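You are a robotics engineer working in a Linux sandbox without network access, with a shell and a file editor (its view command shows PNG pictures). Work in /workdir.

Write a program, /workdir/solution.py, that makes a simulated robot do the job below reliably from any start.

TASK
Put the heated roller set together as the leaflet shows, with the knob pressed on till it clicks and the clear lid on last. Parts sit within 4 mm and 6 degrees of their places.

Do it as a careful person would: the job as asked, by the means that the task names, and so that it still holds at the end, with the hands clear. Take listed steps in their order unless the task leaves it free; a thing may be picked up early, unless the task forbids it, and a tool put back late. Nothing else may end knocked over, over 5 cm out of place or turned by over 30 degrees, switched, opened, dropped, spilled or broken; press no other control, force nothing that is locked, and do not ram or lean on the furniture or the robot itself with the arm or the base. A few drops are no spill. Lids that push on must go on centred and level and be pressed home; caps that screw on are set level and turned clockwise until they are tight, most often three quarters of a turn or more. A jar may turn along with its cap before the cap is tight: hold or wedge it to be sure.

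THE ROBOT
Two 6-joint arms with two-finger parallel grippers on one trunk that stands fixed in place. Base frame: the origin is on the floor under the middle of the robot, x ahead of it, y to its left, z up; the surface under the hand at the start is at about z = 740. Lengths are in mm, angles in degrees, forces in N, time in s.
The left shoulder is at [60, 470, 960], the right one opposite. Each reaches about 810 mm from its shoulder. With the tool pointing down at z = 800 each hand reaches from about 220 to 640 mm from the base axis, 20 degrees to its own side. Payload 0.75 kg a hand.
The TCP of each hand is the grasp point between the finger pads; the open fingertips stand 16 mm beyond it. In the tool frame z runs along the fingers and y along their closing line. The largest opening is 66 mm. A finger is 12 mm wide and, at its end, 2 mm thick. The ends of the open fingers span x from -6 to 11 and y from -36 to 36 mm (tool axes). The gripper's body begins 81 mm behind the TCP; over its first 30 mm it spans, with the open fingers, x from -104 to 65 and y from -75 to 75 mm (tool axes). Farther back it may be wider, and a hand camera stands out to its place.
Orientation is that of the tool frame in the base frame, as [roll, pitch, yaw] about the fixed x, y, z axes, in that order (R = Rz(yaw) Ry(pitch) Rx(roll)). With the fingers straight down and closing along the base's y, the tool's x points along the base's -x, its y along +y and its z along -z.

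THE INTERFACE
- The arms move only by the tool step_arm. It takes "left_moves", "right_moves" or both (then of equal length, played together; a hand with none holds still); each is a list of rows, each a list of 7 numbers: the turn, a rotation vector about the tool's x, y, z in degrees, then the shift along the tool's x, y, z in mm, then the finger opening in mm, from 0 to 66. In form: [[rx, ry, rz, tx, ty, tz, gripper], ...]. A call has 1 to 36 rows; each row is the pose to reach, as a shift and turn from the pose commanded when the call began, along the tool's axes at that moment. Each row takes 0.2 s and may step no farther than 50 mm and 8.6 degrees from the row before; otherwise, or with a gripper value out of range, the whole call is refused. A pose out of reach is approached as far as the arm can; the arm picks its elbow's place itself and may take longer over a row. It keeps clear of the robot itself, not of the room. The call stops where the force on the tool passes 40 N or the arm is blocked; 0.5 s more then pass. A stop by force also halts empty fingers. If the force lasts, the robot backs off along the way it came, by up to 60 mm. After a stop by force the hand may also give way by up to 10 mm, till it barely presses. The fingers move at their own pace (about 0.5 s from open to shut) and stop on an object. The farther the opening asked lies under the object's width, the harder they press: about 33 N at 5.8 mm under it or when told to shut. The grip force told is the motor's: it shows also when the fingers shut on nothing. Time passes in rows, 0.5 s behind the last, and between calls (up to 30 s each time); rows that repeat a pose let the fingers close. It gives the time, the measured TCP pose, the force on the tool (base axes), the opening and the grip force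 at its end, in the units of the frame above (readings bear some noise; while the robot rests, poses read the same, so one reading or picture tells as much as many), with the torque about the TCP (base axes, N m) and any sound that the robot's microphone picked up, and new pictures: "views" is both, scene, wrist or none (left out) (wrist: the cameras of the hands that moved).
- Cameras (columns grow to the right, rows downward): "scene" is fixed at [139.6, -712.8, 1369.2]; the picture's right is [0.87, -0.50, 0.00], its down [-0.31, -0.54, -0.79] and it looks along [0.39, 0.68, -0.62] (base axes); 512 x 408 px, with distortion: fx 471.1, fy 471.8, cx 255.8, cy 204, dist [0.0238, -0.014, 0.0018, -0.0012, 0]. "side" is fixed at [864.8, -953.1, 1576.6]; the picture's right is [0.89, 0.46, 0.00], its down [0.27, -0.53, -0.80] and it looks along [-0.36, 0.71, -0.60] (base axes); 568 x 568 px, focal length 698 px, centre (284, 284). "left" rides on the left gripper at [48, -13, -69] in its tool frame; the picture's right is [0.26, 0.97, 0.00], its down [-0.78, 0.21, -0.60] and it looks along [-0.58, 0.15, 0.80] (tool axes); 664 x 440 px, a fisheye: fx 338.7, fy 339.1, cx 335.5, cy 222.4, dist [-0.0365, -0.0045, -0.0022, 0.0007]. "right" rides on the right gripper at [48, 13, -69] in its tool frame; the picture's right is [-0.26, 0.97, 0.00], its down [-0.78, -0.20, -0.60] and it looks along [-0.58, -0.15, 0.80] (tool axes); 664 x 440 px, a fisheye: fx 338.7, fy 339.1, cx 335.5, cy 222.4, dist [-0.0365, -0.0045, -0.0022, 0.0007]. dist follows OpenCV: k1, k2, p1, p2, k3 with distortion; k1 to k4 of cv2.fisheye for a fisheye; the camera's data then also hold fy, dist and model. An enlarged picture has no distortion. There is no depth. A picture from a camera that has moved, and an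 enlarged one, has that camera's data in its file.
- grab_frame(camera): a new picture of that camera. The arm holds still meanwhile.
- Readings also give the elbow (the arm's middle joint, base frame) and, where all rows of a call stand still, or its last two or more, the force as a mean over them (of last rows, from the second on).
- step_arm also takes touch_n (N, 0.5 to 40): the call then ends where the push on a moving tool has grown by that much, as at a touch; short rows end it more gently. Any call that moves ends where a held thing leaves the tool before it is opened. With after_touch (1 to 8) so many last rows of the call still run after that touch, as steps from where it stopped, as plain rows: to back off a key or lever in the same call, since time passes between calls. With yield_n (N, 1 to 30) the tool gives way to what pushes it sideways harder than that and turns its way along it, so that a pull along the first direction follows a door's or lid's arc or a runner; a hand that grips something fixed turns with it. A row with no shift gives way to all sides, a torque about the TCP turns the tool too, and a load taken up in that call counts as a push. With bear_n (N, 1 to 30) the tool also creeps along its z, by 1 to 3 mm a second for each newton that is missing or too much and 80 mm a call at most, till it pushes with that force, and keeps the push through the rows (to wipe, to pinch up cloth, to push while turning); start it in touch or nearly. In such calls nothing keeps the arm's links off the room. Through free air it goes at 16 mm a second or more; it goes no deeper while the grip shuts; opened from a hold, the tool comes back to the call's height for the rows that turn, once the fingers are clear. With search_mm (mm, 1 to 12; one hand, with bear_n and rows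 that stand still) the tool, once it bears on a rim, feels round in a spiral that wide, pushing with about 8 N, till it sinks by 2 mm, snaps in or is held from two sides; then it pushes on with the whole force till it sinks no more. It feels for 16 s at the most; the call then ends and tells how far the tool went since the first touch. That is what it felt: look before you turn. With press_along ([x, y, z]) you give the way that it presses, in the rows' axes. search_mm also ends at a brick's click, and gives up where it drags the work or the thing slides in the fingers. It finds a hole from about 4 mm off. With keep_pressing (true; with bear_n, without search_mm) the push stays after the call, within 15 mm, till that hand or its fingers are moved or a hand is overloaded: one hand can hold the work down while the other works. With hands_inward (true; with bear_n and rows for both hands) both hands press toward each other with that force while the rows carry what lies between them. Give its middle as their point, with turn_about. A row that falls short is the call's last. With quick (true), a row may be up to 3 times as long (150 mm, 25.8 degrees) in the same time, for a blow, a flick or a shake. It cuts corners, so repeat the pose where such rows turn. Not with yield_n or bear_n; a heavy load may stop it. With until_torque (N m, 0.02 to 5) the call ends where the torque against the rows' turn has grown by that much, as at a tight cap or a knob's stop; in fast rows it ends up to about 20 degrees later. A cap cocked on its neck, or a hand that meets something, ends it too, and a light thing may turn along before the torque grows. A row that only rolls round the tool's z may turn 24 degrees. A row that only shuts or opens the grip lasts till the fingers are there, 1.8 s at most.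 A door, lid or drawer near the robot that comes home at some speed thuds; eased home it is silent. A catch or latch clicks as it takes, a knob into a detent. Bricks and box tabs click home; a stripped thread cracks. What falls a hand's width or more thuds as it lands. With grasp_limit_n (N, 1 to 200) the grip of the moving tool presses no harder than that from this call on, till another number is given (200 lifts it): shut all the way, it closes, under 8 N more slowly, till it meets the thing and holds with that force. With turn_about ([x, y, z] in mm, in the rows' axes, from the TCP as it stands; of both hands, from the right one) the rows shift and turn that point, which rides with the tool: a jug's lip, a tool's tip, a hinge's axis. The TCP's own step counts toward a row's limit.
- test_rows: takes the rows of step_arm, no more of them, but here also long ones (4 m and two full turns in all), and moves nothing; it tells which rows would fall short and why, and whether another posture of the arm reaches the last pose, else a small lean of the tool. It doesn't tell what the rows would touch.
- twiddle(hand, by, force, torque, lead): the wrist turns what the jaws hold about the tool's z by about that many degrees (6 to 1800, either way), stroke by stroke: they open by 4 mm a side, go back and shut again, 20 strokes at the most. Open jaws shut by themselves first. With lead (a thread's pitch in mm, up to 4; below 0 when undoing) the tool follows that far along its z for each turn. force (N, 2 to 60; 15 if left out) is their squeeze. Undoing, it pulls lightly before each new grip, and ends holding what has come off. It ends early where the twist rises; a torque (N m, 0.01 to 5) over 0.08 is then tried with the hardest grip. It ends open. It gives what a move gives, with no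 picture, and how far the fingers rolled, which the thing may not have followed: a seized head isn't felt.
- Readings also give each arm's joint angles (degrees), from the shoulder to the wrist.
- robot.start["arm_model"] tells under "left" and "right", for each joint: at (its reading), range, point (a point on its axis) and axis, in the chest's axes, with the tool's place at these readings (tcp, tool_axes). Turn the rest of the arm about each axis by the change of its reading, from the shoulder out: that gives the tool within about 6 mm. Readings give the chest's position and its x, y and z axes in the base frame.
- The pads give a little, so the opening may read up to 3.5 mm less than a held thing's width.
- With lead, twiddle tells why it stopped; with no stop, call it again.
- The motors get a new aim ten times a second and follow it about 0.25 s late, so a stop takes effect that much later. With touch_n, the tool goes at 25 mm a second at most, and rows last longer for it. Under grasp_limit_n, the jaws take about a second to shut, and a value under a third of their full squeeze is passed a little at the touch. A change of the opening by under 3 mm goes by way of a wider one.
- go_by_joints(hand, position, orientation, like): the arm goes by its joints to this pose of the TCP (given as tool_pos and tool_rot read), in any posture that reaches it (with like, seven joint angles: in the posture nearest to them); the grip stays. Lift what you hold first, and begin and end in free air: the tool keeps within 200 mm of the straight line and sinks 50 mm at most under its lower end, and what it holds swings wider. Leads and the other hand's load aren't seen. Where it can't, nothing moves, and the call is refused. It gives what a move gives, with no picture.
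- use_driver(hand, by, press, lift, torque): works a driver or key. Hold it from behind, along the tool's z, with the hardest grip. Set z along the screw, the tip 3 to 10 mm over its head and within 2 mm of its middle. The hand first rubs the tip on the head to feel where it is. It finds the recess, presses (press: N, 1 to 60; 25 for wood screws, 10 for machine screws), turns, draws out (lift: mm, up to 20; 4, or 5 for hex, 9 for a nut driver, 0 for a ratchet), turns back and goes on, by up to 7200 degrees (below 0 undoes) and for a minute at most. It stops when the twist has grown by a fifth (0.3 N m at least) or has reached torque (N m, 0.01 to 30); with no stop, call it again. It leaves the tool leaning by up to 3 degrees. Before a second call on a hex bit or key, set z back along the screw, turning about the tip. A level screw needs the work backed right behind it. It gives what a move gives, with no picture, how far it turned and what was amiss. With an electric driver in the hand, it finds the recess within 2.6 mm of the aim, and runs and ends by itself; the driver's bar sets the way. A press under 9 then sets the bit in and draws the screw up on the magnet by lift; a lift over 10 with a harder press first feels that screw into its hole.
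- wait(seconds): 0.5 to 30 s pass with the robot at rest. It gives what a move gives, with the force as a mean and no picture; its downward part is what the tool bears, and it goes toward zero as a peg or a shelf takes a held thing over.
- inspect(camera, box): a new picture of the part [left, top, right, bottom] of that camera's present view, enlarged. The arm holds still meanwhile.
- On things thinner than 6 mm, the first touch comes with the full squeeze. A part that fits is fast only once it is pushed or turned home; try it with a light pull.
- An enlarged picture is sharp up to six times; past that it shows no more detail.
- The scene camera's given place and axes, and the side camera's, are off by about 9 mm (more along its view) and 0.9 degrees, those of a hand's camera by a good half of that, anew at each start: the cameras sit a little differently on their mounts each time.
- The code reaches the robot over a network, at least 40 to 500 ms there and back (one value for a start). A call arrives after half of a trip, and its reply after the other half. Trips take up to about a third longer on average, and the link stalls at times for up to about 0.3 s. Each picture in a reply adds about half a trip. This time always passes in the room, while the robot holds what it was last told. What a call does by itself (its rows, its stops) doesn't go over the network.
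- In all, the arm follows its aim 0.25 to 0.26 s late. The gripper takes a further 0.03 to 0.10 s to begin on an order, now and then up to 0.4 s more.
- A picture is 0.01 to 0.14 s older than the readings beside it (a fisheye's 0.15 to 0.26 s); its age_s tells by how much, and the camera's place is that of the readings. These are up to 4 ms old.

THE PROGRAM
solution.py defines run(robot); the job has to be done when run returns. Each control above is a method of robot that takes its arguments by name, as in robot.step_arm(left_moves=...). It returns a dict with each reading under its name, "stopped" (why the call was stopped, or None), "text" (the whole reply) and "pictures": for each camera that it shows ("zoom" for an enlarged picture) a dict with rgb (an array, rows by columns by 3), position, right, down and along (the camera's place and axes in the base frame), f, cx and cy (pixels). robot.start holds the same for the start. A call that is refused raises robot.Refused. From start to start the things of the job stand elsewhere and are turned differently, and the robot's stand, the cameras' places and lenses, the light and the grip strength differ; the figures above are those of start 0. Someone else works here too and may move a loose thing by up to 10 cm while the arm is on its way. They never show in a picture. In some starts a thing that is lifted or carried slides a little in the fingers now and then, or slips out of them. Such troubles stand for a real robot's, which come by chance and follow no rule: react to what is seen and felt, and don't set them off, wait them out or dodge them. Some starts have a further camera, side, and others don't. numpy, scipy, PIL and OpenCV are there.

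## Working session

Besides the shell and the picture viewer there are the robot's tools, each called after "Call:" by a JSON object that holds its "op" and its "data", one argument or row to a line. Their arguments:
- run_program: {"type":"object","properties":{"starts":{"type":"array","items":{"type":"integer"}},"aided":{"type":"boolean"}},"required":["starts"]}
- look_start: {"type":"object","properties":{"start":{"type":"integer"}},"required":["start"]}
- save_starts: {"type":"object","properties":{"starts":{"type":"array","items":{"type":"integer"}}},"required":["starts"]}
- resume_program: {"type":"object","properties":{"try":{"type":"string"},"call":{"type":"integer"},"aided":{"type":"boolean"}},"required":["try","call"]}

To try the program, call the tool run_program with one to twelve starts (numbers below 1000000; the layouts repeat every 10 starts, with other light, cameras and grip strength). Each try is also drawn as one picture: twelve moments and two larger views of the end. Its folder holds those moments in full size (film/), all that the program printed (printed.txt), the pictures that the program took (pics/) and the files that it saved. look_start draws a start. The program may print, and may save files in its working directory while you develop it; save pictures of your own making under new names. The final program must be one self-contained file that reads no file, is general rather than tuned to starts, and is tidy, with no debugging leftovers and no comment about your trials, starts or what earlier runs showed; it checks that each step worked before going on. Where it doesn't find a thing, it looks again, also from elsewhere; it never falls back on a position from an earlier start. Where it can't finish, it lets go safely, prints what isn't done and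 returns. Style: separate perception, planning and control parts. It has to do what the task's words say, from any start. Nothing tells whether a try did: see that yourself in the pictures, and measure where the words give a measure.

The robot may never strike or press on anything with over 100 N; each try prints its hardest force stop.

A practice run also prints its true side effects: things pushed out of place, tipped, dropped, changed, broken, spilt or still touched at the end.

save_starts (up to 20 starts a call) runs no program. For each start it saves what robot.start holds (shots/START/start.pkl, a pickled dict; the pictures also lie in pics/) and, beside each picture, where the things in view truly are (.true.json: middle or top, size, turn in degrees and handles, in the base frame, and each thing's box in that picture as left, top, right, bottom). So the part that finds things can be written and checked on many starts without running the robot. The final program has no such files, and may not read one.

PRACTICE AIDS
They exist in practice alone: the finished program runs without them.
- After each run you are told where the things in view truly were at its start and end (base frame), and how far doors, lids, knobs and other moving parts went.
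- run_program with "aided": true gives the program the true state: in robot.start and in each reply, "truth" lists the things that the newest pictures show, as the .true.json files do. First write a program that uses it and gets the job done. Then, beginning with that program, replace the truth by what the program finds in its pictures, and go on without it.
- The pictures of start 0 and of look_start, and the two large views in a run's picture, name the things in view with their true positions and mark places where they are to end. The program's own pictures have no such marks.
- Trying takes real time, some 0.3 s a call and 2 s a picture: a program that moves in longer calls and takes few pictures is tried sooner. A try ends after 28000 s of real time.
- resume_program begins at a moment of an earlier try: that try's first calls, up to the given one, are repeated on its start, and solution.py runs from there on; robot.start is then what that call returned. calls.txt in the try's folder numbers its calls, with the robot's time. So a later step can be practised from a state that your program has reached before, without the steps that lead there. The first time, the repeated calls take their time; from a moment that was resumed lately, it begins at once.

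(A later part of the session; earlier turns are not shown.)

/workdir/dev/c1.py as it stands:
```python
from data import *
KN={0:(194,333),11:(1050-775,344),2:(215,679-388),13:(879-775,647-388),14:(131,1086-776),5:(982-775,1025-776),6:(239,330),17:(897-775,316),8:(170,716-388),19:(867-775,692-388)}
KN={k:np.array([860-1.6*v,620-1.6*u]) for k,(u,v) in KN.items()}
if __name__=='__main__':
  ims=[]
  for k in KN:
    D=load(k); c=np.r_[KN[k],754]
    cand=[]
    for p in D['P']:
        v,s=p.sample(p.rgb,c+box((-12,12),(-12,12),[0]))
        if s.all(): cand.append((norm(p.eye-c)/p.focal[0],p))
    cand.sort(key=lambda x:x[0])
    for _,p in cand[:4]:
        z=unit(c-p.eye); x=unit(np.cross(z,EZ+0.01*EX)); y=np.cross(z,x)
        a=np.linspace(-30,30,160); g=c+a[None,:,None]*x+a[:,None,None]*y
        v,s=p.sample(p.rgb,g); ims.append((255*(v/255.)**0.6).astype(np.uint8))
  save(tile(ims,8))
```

```bash
cd /workdir && for s in 24 27 28 29; do echo "== $s"; grep -n -B7 -A3 -E "JAM|SETBACK" runs/019_start$s/log.txt | cut -c1-170 | head -70; done
```

```text
== 24
185-[410 p104]   hold [ 0.1 -0.   0.2 -0.7 -0.2  0. ] 0.83 w 17.3
186-[410 p104]   heater [-0.8 -0.1  0.  -0.  -0.  -0.1]
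187-[414 p104]   over [-0.1  0.3 -1.3  0.2  0.4 -0.2] 43.0
188-[415 p104]   at 14 [-0.  -1.3 18.1  0.1  0.1 -0.3]
189-[416 p104]   WIGGLE [ 0.3 -2.6 19.6 -0.6 -0.2 -0.4]
190-[417 p104]   WIGGLE [ 1.3 -1.3 20.1 -0.5 -0.4 -0.2]
191-[418 p104]   WIGGLE [ 2.  -2.2 21.  -0.8 -0.2 -0. ]
192:[418 p104]   JAM 21.0
193-[420 p105]   hold [-0.1  0.   0.1 -0.2  0.1  0.1] 0.83 w 17.3
194-[420 p105]   heater [-0.7 -0.  -0.  -0.  -0.  -0.1]
195-[423 p105]   over [-0.2 -0.3 -0.2 -0.1 -0.  -0.2] 44.0
== 27
9-[87 p36]   over [ 0.4 -0.1 -0.6 -0.  -0.2  0. ] 46.0
10-[88 p36]   at 43 [ 0.5 -0.4 43.3 -0.2 -0.1  0. ]
11-[89 p36]   at 0 [ 0.8 -0.5  0.  -0.2 -0.3 -0. ]
12-[92 p37]   heater [-0.6  0.5 -0.   0.1  0.1 -0.1]
13-[92 p37]   left [1.1 0.  0.3] 0.93
14-[92 p37] plan 2 3.6 via
15-[94 p38] pick large roller at [ 480 -175  778] right lean 1 [-2.2  2.7  0.1 -0.2 -0.2  0. ] 0.13
16:[94 p38] SETBACK: 2 the large roller at [ 480 -175  778] isn't there
17-[119 p50] stock lid at [545 363 798] t0 0.85; large roller at [ 451 -248  778] t1 0.89; large roller at [ 554 -193  777] t1 0.87; large roller at [ 719 -151  757] t92 
18-[119 p50] plan 2 3.6 via
19-[122 p51] pick large roller at [ 451 -248  778] right lean 1 [-0.4 -0.3  1.2 -0.7 -0.5  0. ] 0.80
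--
45-[181 p61]   width 35.6 [ 0.1 -1.2  0.2 -0.1 -0.2 -0.1]
46-[183 p62]   hold [-1.1  0.  -1.1  0.5  5.  -0.4] 0.86 w 35.6
47-[185 p63]   hold [ 0.2 -0.1 -0.1  0.2  0.  -0.2] 0.80 w 35.6
48-[185 p63]   heater [-0.2  0.7 -0.1  0.1  0.  -0.1]
49-[191 p63]   over [-0.1 -0.9  0.8  0.1  0.2  0. ] 58.0
50-[192 p63]   at 43 [-0.8  0.1 44.7 -0.1 -0.   0.1]
51-[193 p63]   at 0 [ 0.5 -1.4  6.6 -0.3 -0.5  0.1]
52:[193 p63]   JAM 6.6
53-[195 p64]   hold [ 0.2  0.5  1.2  0.3  5.6 -0.1] 0.72 w 35.4
54-[195 p64]   heater [-0.3  0.5 -0.1  0.   0.   0. ]
55-[201 p64]   over [ 0.1 -0.   1.3 -0.2  0.2  0.2] 66.0
56-[202 p64]   at 43 [ 0.8 -0.7 49.  -0.5 -0.5 -0. ]
57-[203 p64]   WIGGLE [ 0.   0.1 41.4  0.1  0.1  0.1]
58-[204 p64]   at 0 [ 1.6 -2.6  8.9 -0.8 -0.5  0.4]
59:[204 p64]   JAM 8.9
60-[206 p65]   hold [ 1.5 -0.2 -1.  -0.8 -0.3  0.9] 0.78 w 35.2
61-[206 p65]   heater [-0.4  0.7 -0.1  0.   0.   0.1]
62-[212 p65]   over [ 0.1 -0.5 -0.6 -0.1 -0.1  0.2] 51.0
--
150-[387 p99]   hold [ 0.2 -0.   0.2 -0.1  1.3  0.1] 0.92 w 23.6
151-[387 p99]   heater [-0.   0.1 -0.2  0.  -0.   0.3]
152-[388 p99]   over [ 0.6  0.1 -1.4 -0.   0.3 -0. ] 43.0
153-[389 p99]   at 43 [ 1.8  1.6 52.2  0.5 -0.7 -0. ]
154-[390 p99]   WIGGLE [-0.5 -0.5 51.2  0.2  0.  -0.3]
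155-[391 p99]   WIGGLE [-1.7  0.7 43.4 -0.2  0.1  0.2]
156-[392 p99]   at 0 [ 3.2  2.  12.1  0.6 -0.6  0.3]
157:[392 p99]   JAM 12.1
158-[394 p100]   hold [ 2.1  0.  -1.4  0.1  3.5 -0.3] 0.96 w 23.2
159-[394 p100]   heater [-0.   0.4 -0.3  0.   0.   0.4]
160-[400 p100]   over [ 0.2 -0.2  1.1 -0.3  0.2 -0.1] 47.0
161-[401 p100]   at 43 [ 2.1  2.5 51.   0.5 -0.6  0.2]
162-[402 p100]   WIGGLE [ 0.5  0.1 49.1  0.1 -0.1 -0.1]
163-[403 p100]   WIGGLE [ 0.3  0.3 43.9  0.   0.1  0.1]
164-[404 p100]   at 0 [ 1.5  1.6  9.5  0.6 -0.4  0.1]
165:[404 p100]   JAM 9.5
166-[406 p101]   hold [ 1.4 -0.3 -0.8  0.5  2.  -0.9] 0.95 w 23.0
167-[406 p101]   heater [-0.4  0.1 -0.3 -0.   0.   0.4]
168-[408 p101]   over [-0.5 -0.5 -1.4 -0.2  0.1  0.1] 50.0
== 28
159-[380 p103]   over [ 0.1  0.1 -0.6 -0.1  0.2 -0.1] 52.0
160-[381 p103]   at 0 [ 1.5  0.8  6.6  0.4 -0.4 -0.1]
161-[382 p103]   WIGGLE [ 2.3  0.5  6.6 -0.2 -0.6  0.2]
162-[383 p103]   WIGGLE [ 3.6  0.4  6.4  0.3 -0.7  0.1]
163-[384 p103]   WIGGLE [ 4.   0.1  6.3  0.  -0.7  0.2]
164-[385 p103]   at 0 [ 3.5 -0.4  3.9  0.2 -0.8  0. ]
165-[386 p103]   at -3 [ 3.  -0.2  3.5  0.2 -0.7  0. ]
166:[386 p103]   JAM 3.5
167-[388 p104]   hold [-0.7  0.  -0.5 -0.3 -2.9  0.1] 0.80 w 2.7
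168-[388 p104]   heater [-0.  -0.1  0.1 -0.   0.1  0. ]
169-[393 p104]   over [-0.2  0.6 -0.3 -0.1  0.1  0.3] 50.0
== 29
8-[86 p36]   heater not seen
9-[92 p36]   over [-0.5 -0.9  0.2 -0.1  0.1 -0.1] 45.0
10-[93 p36]   at 43 [ 0.3 -0.6 46.2  0.1 -0.2 -0.1]
11-[94 p36]   at 0 [ 0.4 -0.7  0.1  0.   0.1 -0.2]
12-[97 p37]   heater [ 1.4 -2.1 -0.1 -0.  -0.   0.3]
13-[97 p37]   left [1.9 0.6 0.4] 0.95
14-[106 p43] examined large roller at [ 443 -123  777] [0.2 0.4 2.5 0.4 0.5 0. ] t1 0.50
15:[106 p43] SETBACK: 2 the large roller at [ 443 -123  780] isn't as it seemed
16-[131 p55] stock lid at [575 360 798] t0 0.86; large roller at [ 330 -258  768] t0 0.86; large roller at [ 444 -124  776] t1 0.79; large roller at [ 603 -278  777] t2 0
17-[131 p55] plan 2 0.8 direct
18-[133 p56] pick large roller at [ 444 -124  776] left lean 45 [-0.6  1.3  2.   0.  -0.5 -0. ] 0.93
--
39-[179 p65]   hold [ 0.2  0.   0.4  0.1 -0.7 -0.1] 0.92 w 35.4
40-[179 p65]   heater [-0.8  1.2 -0.   0.   0.  -0.1]
41-[184 p65]   over [ 0.3 -0.   0.6  0.1  0.1 -0.2] 56.0
42-[185 p65]   at 43 [ 3.2 -1.  53.5 -0.4 -1.  -0.1]
43-[186 p65]   WIGGLE [ 2.  -2.2 53.3  0.  -0.7 -0.6]
44-[187 p65]   WIGGLE [ 2.2 -2.6 53.3 -0.6 -0.8 -0.1]
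45-[188 p65]   WIGGLE [ 1.2 -1.2 52.6 -0.4 -0.6  0.2]
46:[188 p65]   JAM 52.6
47-[190 p66]   hold [ 0.9  0.1  1.3 -0.   0.3  0. ] 0.91 w 35.1
48-[190 p66]   heater [-0.4  0.3 -0.1 -0.   0.  -0.1]
49-[192 p66]   over [-0.1 -0.5  0.3 -0.2 -0.2  0.2] 57.0
--
191-[452 p129]   width 17.4 [ 0.3  0.1 -1.3 -0.3  0.1  0.2]
192-[454 p130]   hold [-0.1  0.3  0.1  0.2 -0.9 -0.7] 0.73 w 17.4
193-[457 p131]   hold [ 0.9 -0.2 -0.7 -0.2 -0.5  0.7] 0.70 w 17.4
194-[457 p131]   heater [ 0.3  0.3 -0.2 -0.   0.  -0.1]
195-[460 p131]   over [ 0.5 -0.4  0.8 -0.2 -0.2 -0.1] 34.0
196-[461 p131]   at 14 [ 0.3 -0.6 16.2 -0.3 -0.1 -0.2]
197-[462 p131]   at 0 [ 3.1 -1.4 10.6 -0.4 -1.   0. ]
198:[462 p131]   JAM 10.6
199-[464 p132]   hold [ 0.1 -0.   0.1 -0.1  0.4  0.2] 0.71 w 17.4
200-[464 p132]   heater [ 0.2 -0.1 -0.3  0.   0.  -0.1]
201-[470 p132]   over [-0.2  0.   1.3 -0.4  0.1  0.2] 35.0
```

View /workdir/runs/019_start27/film.png

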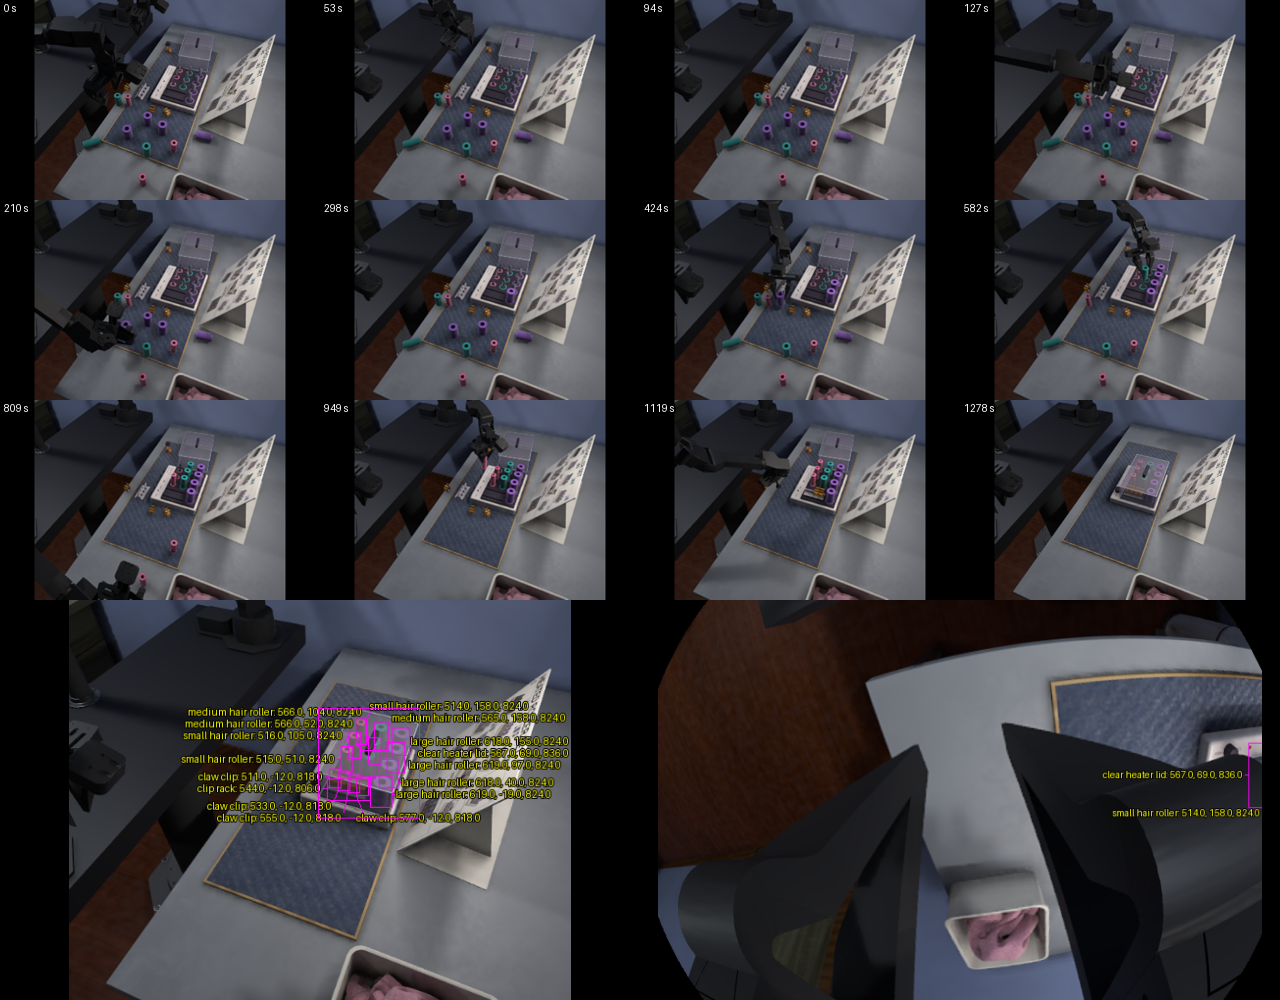

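```bash
cd /workdir && for s in 21 24 26 27 28 29; do echo "== $s"; head -1 runs/019_start$s/log.txt | cut -c1-330; done; sed -n 2,38p runs/019_start29/log.txt | cut -c1-250; cat dev/tr.py
```

```text
== 21
[71 p33] heater [563.9  67.2 792.5] -0.1 [array([-0.6, -0.1,  0.2,  2.1,  0.4, -2.4, -2.4, -0.7,  1.2, -0.6, -0.2,  0.1,  0.1,  0.9,  0.1, -0. ,  0. ,  0. ]), array([-0.1, -0.5,  0.1,  0.3,  0.8, -4.8, -2.7, -5.1, -1.2,  0.4, -0.1, -0. , -0.1, -0.9, -0. , -0. ,  0.5, -0. ])]
== 24
[73 p33] heater [566.2  69.5 792.3] -0.0 [array([ 0.3,  0.4,  0.1, -1.2,  0.1,  1.6, -7.4,  5.2,  6.1, -0.2, -0.7, -0.1, -0.1, -0.3,  0.1,  0.1, -0.3, -0. ]), array([ -0.3,   0.4,  -0.2,   1.2,   0.4,  -1. ,   4. ,   6.8, -11.2,  -0.6,  -0.3,  -0.1,   0.1,   0.3,   0.1,   0. ,  -0.2,  -0. ])]
== 26
[73 p33] heater [572.9  72.4 792.1] 0.2 [array([-0.5, -0.1, -0.2,  0.6, -0.9,  2.9, -4.7,  4.2,  1.5, -0.3, -0.1, -0.1, -0.1,  1.7, -1.1,  0.1,  0.2,  0. ]), array([-1. , -0.5,  0.1,  3.8, -2.5,  1. ,  6.8,  3.7,  1.4, -0.2, -0.3, -0. ,  0.1, -1.7,  1.4,  0. ,  0.6, -0. ])]
== 27
[72 p33] heater [563.1  68.8 791.7] 0.0 [array([-0.6,  0.2,  0.2,  1.5,  1. ,  5.8, -0.8,  0.5,  2. , -0. , -0.3, -0.1,  0.1,  0.8, -0.2,  0.2, -0.3,  0. ]), array([-0.1, -0.5,  0.4,  0.6,  0.1, -2.5, -4.9, -1.8,  2.5,  0.1,  0.1, -0. , -0.1, -0.8,  0.6, -0. ,  0.5, -0. ])]
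== 28
[73 p33] heater [571.2  59.8 792. ] -0.6 [array([-1.2,  0.2, -0.1,  5.4, -2. ,  1.9, -4.3, -1. , -4. ,  0.2, -0.2, -0. ,  0.1,  1.5,  0. , -0.1, -0.2,  0. ]), array([-0.2,  0.2,  0.2, -1.3, -0.1,  3.2, -3.2, -3.1,  1.2,  0.3, -0.5,  0.1, -0.1, -1.5,  0.2, -0.2, -0.2, -0. ])]
== 29
[73 p33] heater [578.4  71.8 791.5] 0.3 [array([-0.9, -0. , -0.9,  1.5, -1.1,  1.5,  1.3, -1.7,  6.1,  0.2, -0.3, -0. ,  0.1,  1.7, -1.7, -0.1,  0.6,  0. ]), array([-0.3,  0.3, -0.7,  1.7, -3.6, -1.1, -7.8, -1.4,  9.9, -0.1, -0. , -0. , -0.1, -1.7,  2.3, -0.2,  0.4, -0. ])]
[73 p33] lid at [575 360 798] t0 0.78; large roller at [ 600 -219  777] t2 0.76; large roller at [ 443 -123  777] t0 0.68; large roller at [ 602 -278  778] t1 0.67; large roller at [ 330 -258  769] t1 0.57; medium roller at [ 344 -358  768] t0 0.92; 
[73 p33] plan 3 0.9 direct
[75 p34] pick large roller at [ 600 -219  777] right lean 49 [-1.1  0.9  1.3 -0.3 -1.7 -0. ] 0.95
[82 p34]   width 35.7 [ 0.5  0.1  0.2 -0.2 -0.   0.2]
[84 p35]   hold [-2.4  0.2  3.4 -0.   1.   0. ] 0.74 w 35.7
[86 p36]   hold [ 2.2 -0.5 -2.7  0.  -1.3  0. ] 0.90 w 35.7
[86 p36]   heater not seen
[92 p36]   over [-0.5 -0.9  0.2 -0.1  0.1 -0.1] 45.0
[93 p36]   at 43 [ 0.3 -0.6 46.2  0.1 -0.2 -0.1]
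[94 p36]   at 0 [ 0.4 -0.7  0.1  0.   0.1 -0.2]
[97 p37]   heater [ 1.4 -2.1 -0.1 -0.  -0.   0.3]
[97 p37]   left [1.9 0.6 0.4] 0.95
[106 p43] examined large roller at [ 443 -123  777] [0.2 0.4 2.5 0.4 0.5 0. ] t1 0.50
[106 p43] SETBACK: 2 the large roller at [ 443 -123  780] isn't as it seemed
[131 p55] stock lid at [575 360 798] t0 0.86; large roller at [ 330 -258  768] t0 0.86; large roller at [ 444 -124  776] t1 0.79; large roller at [ 603 -278  777] t2 0.68; medium roller at [ 344 -358  768] t0 0.93; medium roller at [ 451 -351  768] t
[131 p55] plan 2 0.8 direct
[133 p56] pick large roller at [ 444 -124  776] left lean 45 [-0.6  1.3  2.   0.  -0.5 -0. ] 0.93
[140 p56]   width 35.1 [-0.5  0.7 -1.7  0.   0.5  0.4]
[142 p57]   hold [ 0.4  0.3 -0.4 -0.   0.1  0. ] 0.86 w 35.1
[144 p58]   hold [ 0.1 -0.   0.1  0.   0.1 -0. ] 0.94 w 35.1
[144 p58]   heater [-0.9 -0.  -0.1  0.   0.  -0.1]
[147 p58]   over [-0.5  0.1 -1.3 -0.   0.4  0.1] 45.0
[148 p58]   at 43 [-0.8  1.9 42.1  0.2  0.2  0. ]
[149 p58]   at 0 [-0.4  1.9 -0.7  0.5  0.3  0.4]
[152 p59]   heater [-0.8  2.  -0.3  0.1  0.  -0. ]
[152 p59]   left [0.8 0.5 0.4] 0.94
[152 p59] plan 1 3.3 via
[155 p60] pick large roller at [ 330 -258  768] right lean 0 [-1.7  0.5  2.7 -0.3 -0.3  0. ] 0.81
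[160 p60]   width 36.6 [ 0.4 -0.7 -1.4 -0.   0.  -0.3]
[162 p61]   hold [ 0.4 -1.  11.5  0.6  1.7  0. ] 0.66 w 35.7
[164 p62]   hold [-0.5 -0.  10.7  0.7 -1.4 -0. ] 0.79 w 35.7
[165 p62]   over [-0.6 -1.  -0.5 -0.2 -0.1  0. ] 77.0
[166 p62]   at 0 [-0.2  1.5  0.7  0.   0.1 -0.1]
[168 p62] plan 1 0.3 direct
[171 p63] pick large roller at [ 402 -101  778] left lean 38 [ 0.4  2.1 -0.1 -0.3  0.4  0. ] 0.95
[175 p63]   width 35.4 [ 0.7 -1.   1.  -0.2 -0.3  0.2]
[177 p64]   hold [-1.7  0.8 -1.1  0.3  4.4 -0.2] 0.89 w 35.4
from data import *
KINDS={x.name:x for x in (LARGE,MEDIUM,SMALL,CLIP,RACK,KNOB,LID)}
class Trace:
    def __init__(s,n,k=''):
        s.dir=sorted(glob.glob('/workdir/runs/%03d_start%s'%(n,k if k!='' else '*')))[0]; s.__dict__.update(pickle.load(open(s.dir+'/trace.pkl','rb')))
    def pic(s,i,final=False):
        p=s.pics[i]; S=s.end if final else p['state']
        d=dict(p['data'],rgb=cv2.imread(s.dir+'/p%03d.jpg'%i)[...,::-1].copy())
        x=Picture(d,ArmModel(p['side'],S['errors'][p['side']=='right']),p['joints'],p['opening']); x.S=p['state']; x.H=S['heater']; return x
    def bench(s,S):
        B=Bench(S['heater']); B.leaflet=S['leaflet']
        for n,T,sh,pl in S['parts']: p=Part(KINDS[n],T,sh); p.place=pl; B.parts.append(p)
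        return B,[ArmModel(a,e) for a,e in zip(SIDE_SIGN,S['errors'])]
    def view(s,i,scale=1,over=True,gamma=0.7):
        p=s.pic(i); S=p.S; im=overlay(p,[],np.eye(4),scale,gamma)
        if over:
            for k,(n,T,sh,pl) in enumerate(S['parts']):
                if k==S['held']: T=p.tool@S['in_hand']
                im=overlay(p,KINDS[n].features,T,scale,im=im)
        cv2.putText(im,str(i),(5,20),0,0.7,(255,255,0),2); return im
if __name__=='__main__':
    a=sys.argv[1:]; t=Trace(int(a[0]),a[1]); idx=[x for x in a[2:]]
    save(tile([t.view(int(i.rstrip('n')),over=not i.endswith('n')) for i in idx],2))
```

```bash
cd /workdir/dev && OMP_NUM_THREADS=1 python3 tr.py 19 29 36 39 41 43 61 62
```

```text
(no output)
```

View /workdir/dev/m.png

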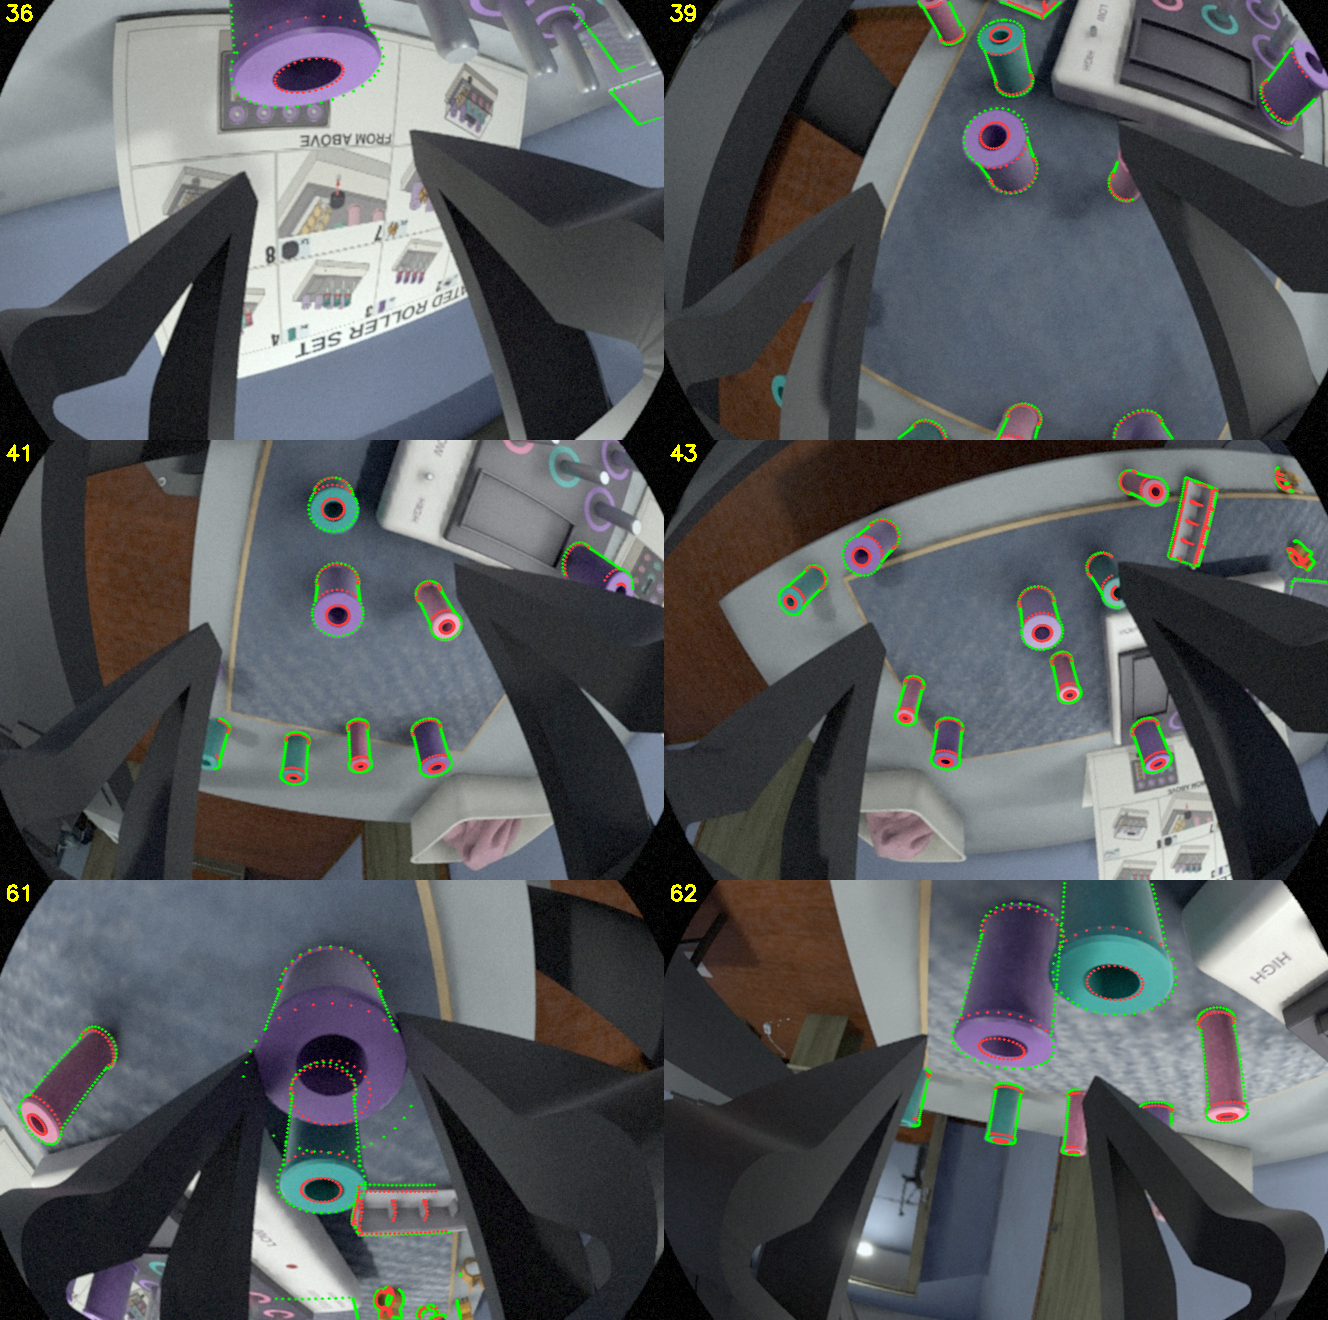

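```bash
cd /workdir/dev && cat data.py pl1.py s2.py
```

```text
import pickle,glob,sys,os,time
sys.path.insert(0,'/workdir/dev')
from sol import *
np.set_printoptions(suppress=True,precision=2,linewidth=200)
DIRS={int(d.split('start')[-1]):d for d in glob.glob('/workdir/runs/01[23]_start*')}
def load(k,new=True):
    D=pickle.load(open(DIRS[k]+'/data.pkl','rb'))
    if os.path.exists(DIRS[k]+'/cal.pkl') and new: D.update(pickle.load(open(DIRS[k]+'/cal.pkl','rb')))
    D['M']={s:ArmModel(s,np.r_[e,np.zeros(18-len(e))]) for s,e in D['errors'].items()}
    P=[]
    for p in D['pics']:
        d=dict(rgb=p['rgb'],f=p['focal'][0],fy=p['focal'][1],cx=p['centre'][0],cy=p['centre'][1])
        if p['fisheye'] is not None: d.update(model='fisheye',dist=p['fisheye'][1:])
        x=Picture(d,D['M'][p['side']],p['joints'],p['opening']); x.tag=p['tag']; x.extra=p['extra']; P.append(x)
    D['P']=P
    th=[]
    for t in D['things']:
        if not any(u['name']==t['name'] and norm(np.array(u['centre'])-t['centre'])<8 for u in th): th.append(t)
    D['things']=th
    return D
def tile(ims,cols,size=None):
    if size: ims=[cv2.resize(i,size,interpolation=cv2.INTER_AREA) for i in ims]
    h=max(i.shape[0] for i in ims); w=max(i.shape[1] for i in ims)
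    out=np.zeros((h*((len(ims)+cols-1)//cols),w*cols,3),np.uint8)
    for n,i in enumerate(ims):
        if i.ndim==2: i=np.repeat(i[...,None],3,-1)
        out[n//cols*h:n//cols*h+i.shape[0],n%cols*w:n%cols*w+i.shape[1]]=i
    return out
def save(im,name='m'):
    cv2.imwrite(f'/workdir/dev/{name}.png',np.ascontiguousarray(im[...,::-1]))
def kind_of(name):
    return dict(large=LARGE,medium=MEDIUM,small=SMALL,claw=CLIP,clip=RACK,clear=LID,knob=KNOB)[name.split()[0]]
def overlay(p,feats,T,scale=1,gamma=0.7,im=None,reach=None):
    if im is None: im=cv2.resize((255*(p.rgb/255.)**gamma).astype(np.uint8),None,fx=scale,fy=scale,interpolation=cv2.INTER_CUBIC)
    for f in feats:
        pts,al,out,ol=f.edges_from(apply(inv(T),p.eye)); pts=apply(T,pts); ok=p.shows(pts)
        for u,o in zip((p.project(pts[ok])+0.5)*scale-0.5,ol[ok]):
            cv2.circle(im,(int(u[0]*16),int(u[1]*16)),14,(0,255,0) if o else (255,60,60),-1,cv2.LINE_AA,4)
    return im
def crop(im,p,c,r,scale,size):
    u=(p.project(c)+0.5)*scale-0.5; h=r*p.focal[0]/norm(c-p.eye)*scale
    k=size/(2*h); return cv2.warpAffine(im,np.float32([[k,0,size/2-k*u[0]],[0,k,size/2-k*u[1]]]),(size,size),flags=cv2.INTER_LINEAR)
def ground_at(H,c):
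    l=apply(inv(H),c); return H[2,3]+(MAT_LEVEL if -230<l[0]<98 and abs(l[1])<388 else TABLE_LEVEL)
from data import *
KINDS={x.name:x for x in (LARGE,MEDIUM,SMALL,CLIP,RACK,KNOB,LID)}
def bench_of(k):
    D=pickle.load(open(DIRS[k]+'/cal.pkl','rb')); X=pickle.load(open(DIRS[k]+'/parts.pkl','rb'))
    B=Bench(D['H']); B.leaflet=X['leaflet']; B.parts=[Part(KINDS[n],T,1) for n,T in X['parts']]
    return B,[ArmModel(s,e) for s,e in D['errors'].items()]
def describe(M,K,T,tool,end,arm):
    g=inv(T)@tool; q=M[arm].joints(tool)
    return '%s lean%.0f q3=%.0f'%(M[arm].side[0],angle(tool[:3,2],-EZ),q[2])
if __name__=='__main__':
  print(len(hand_points('left',30)))
  for k in [int(a) for a in sys.argv[1:]]:
    B,M=bench_of(k); t0=time.time()
    places=[(K,B.heater@T) for K,T in PLACES]
    for K in (LARGE,MEDIUM,SMALL,RACK,CLIP,KNOB,LID):
        mine=sorted([T for kk,T in places if kk is K],key=lambda T:-min(norm(T[:3,3]-shoulder(s)) for s in SIDE_SIGN)); line=[]
        for T in mine:
            rel=Relief(B.pieces()); goal=Station(M,K,T,rel,False)
            opts=[(plan_moves(M,B,p,[goal]),p) for p in B.parts if p.kind is K and p.place is None]
            (c,mv),p=min(opts,key=lambda o:o[0][0]); txt='%.1f(%.1f)'%(c,goal.cost.min())
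            for _ in range(4):
                if not np.isfinite(c): break
                arm,tool,end=mv; i=np.unravel_index((Station(M,K,p.pose,Relief(B.pieces(p)),True).cost+end.cost).argmin(),end.cost.shape)
                txt+=' %s%.0f/%.0f>%.0f/%.0f%s'%(M[arm].side[0],angle(tool[:3,2],-EZ),M[arm].joints(tool)[2],angle(end.tool[i][:3,2],-EZ),M[arm].joints(end.tool[i])[2],'^' if end.tool[i][2,0]>0.05 else '')
                if end is goal: break
                p.move_to(end.pose); c,mv=plan_moves(M,B,p,[goal])
            p.move_to(T); p.place=1; line.append(txt)
        print(k,K.name[:6],' | '.join(line),flush=True)
    print('time %.0f'%(time.time()-t0))
from data import *
from c1 import KN
ks=sorted(DIRS,key=lambda k:k%10)[int(sys.argv[1])::2]; R={}
for k in ks:
    D=load(k); H=D['H']; t0=time.time(); O=Overview([p for p in D['P'] if p.tag!='close' and (len(sys.argv)<3 or p.tag=='survey')],H); t1=time.time()
    th=[(kind_of(t['name']),np.array(t['centre']),t['tilt']) for t in D['things']]+[(KNOB,np.r_[KN[k],755],-1)]
    parts=find_parts(O,Bench(H).missing(),[])
    near=lambda p:min([t for t in th if t[0] is p.kind],key=lambda t:norm(t[1]-p.pose[:3,3]))
    off=np.median([p.pose[:3,3]-near(p)[1] for p in parts],0); line=[]
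    for p in parts:
        t=near(p); e=norm(p.pose[:3,3]-off-t[1]); tl=angle(p.pose[:3,2],EZ); tl=min(tl,180-tl)
        if e>4.5 or abs(tl-t[2])>5 or p.share<0.8 or p.kind is KNOB: line.append('%s %.2f'%(p.kind.name[:2],p.share)+(' !e%.0f'%e if e>4.5 else '')+(' !t%.0f(%d)'%(tl,t[2]) if abs(tl-t[2])>5 else ''))
    L=O.leaflet(); print(k,len(parts),H[:2,3].round(),heading(H[:3,0]).round(),', '.join(line),'%.1f %.1f'%(t1-t0,time.time()-t1),flush=True)
    if len(sys.argv)<3: pickle.dump(dict(parts=[(p.kind.name,p.pose) for p in parts],leaflet=L),open(DIRS[k]+'/parts.pkl','wb'))
```

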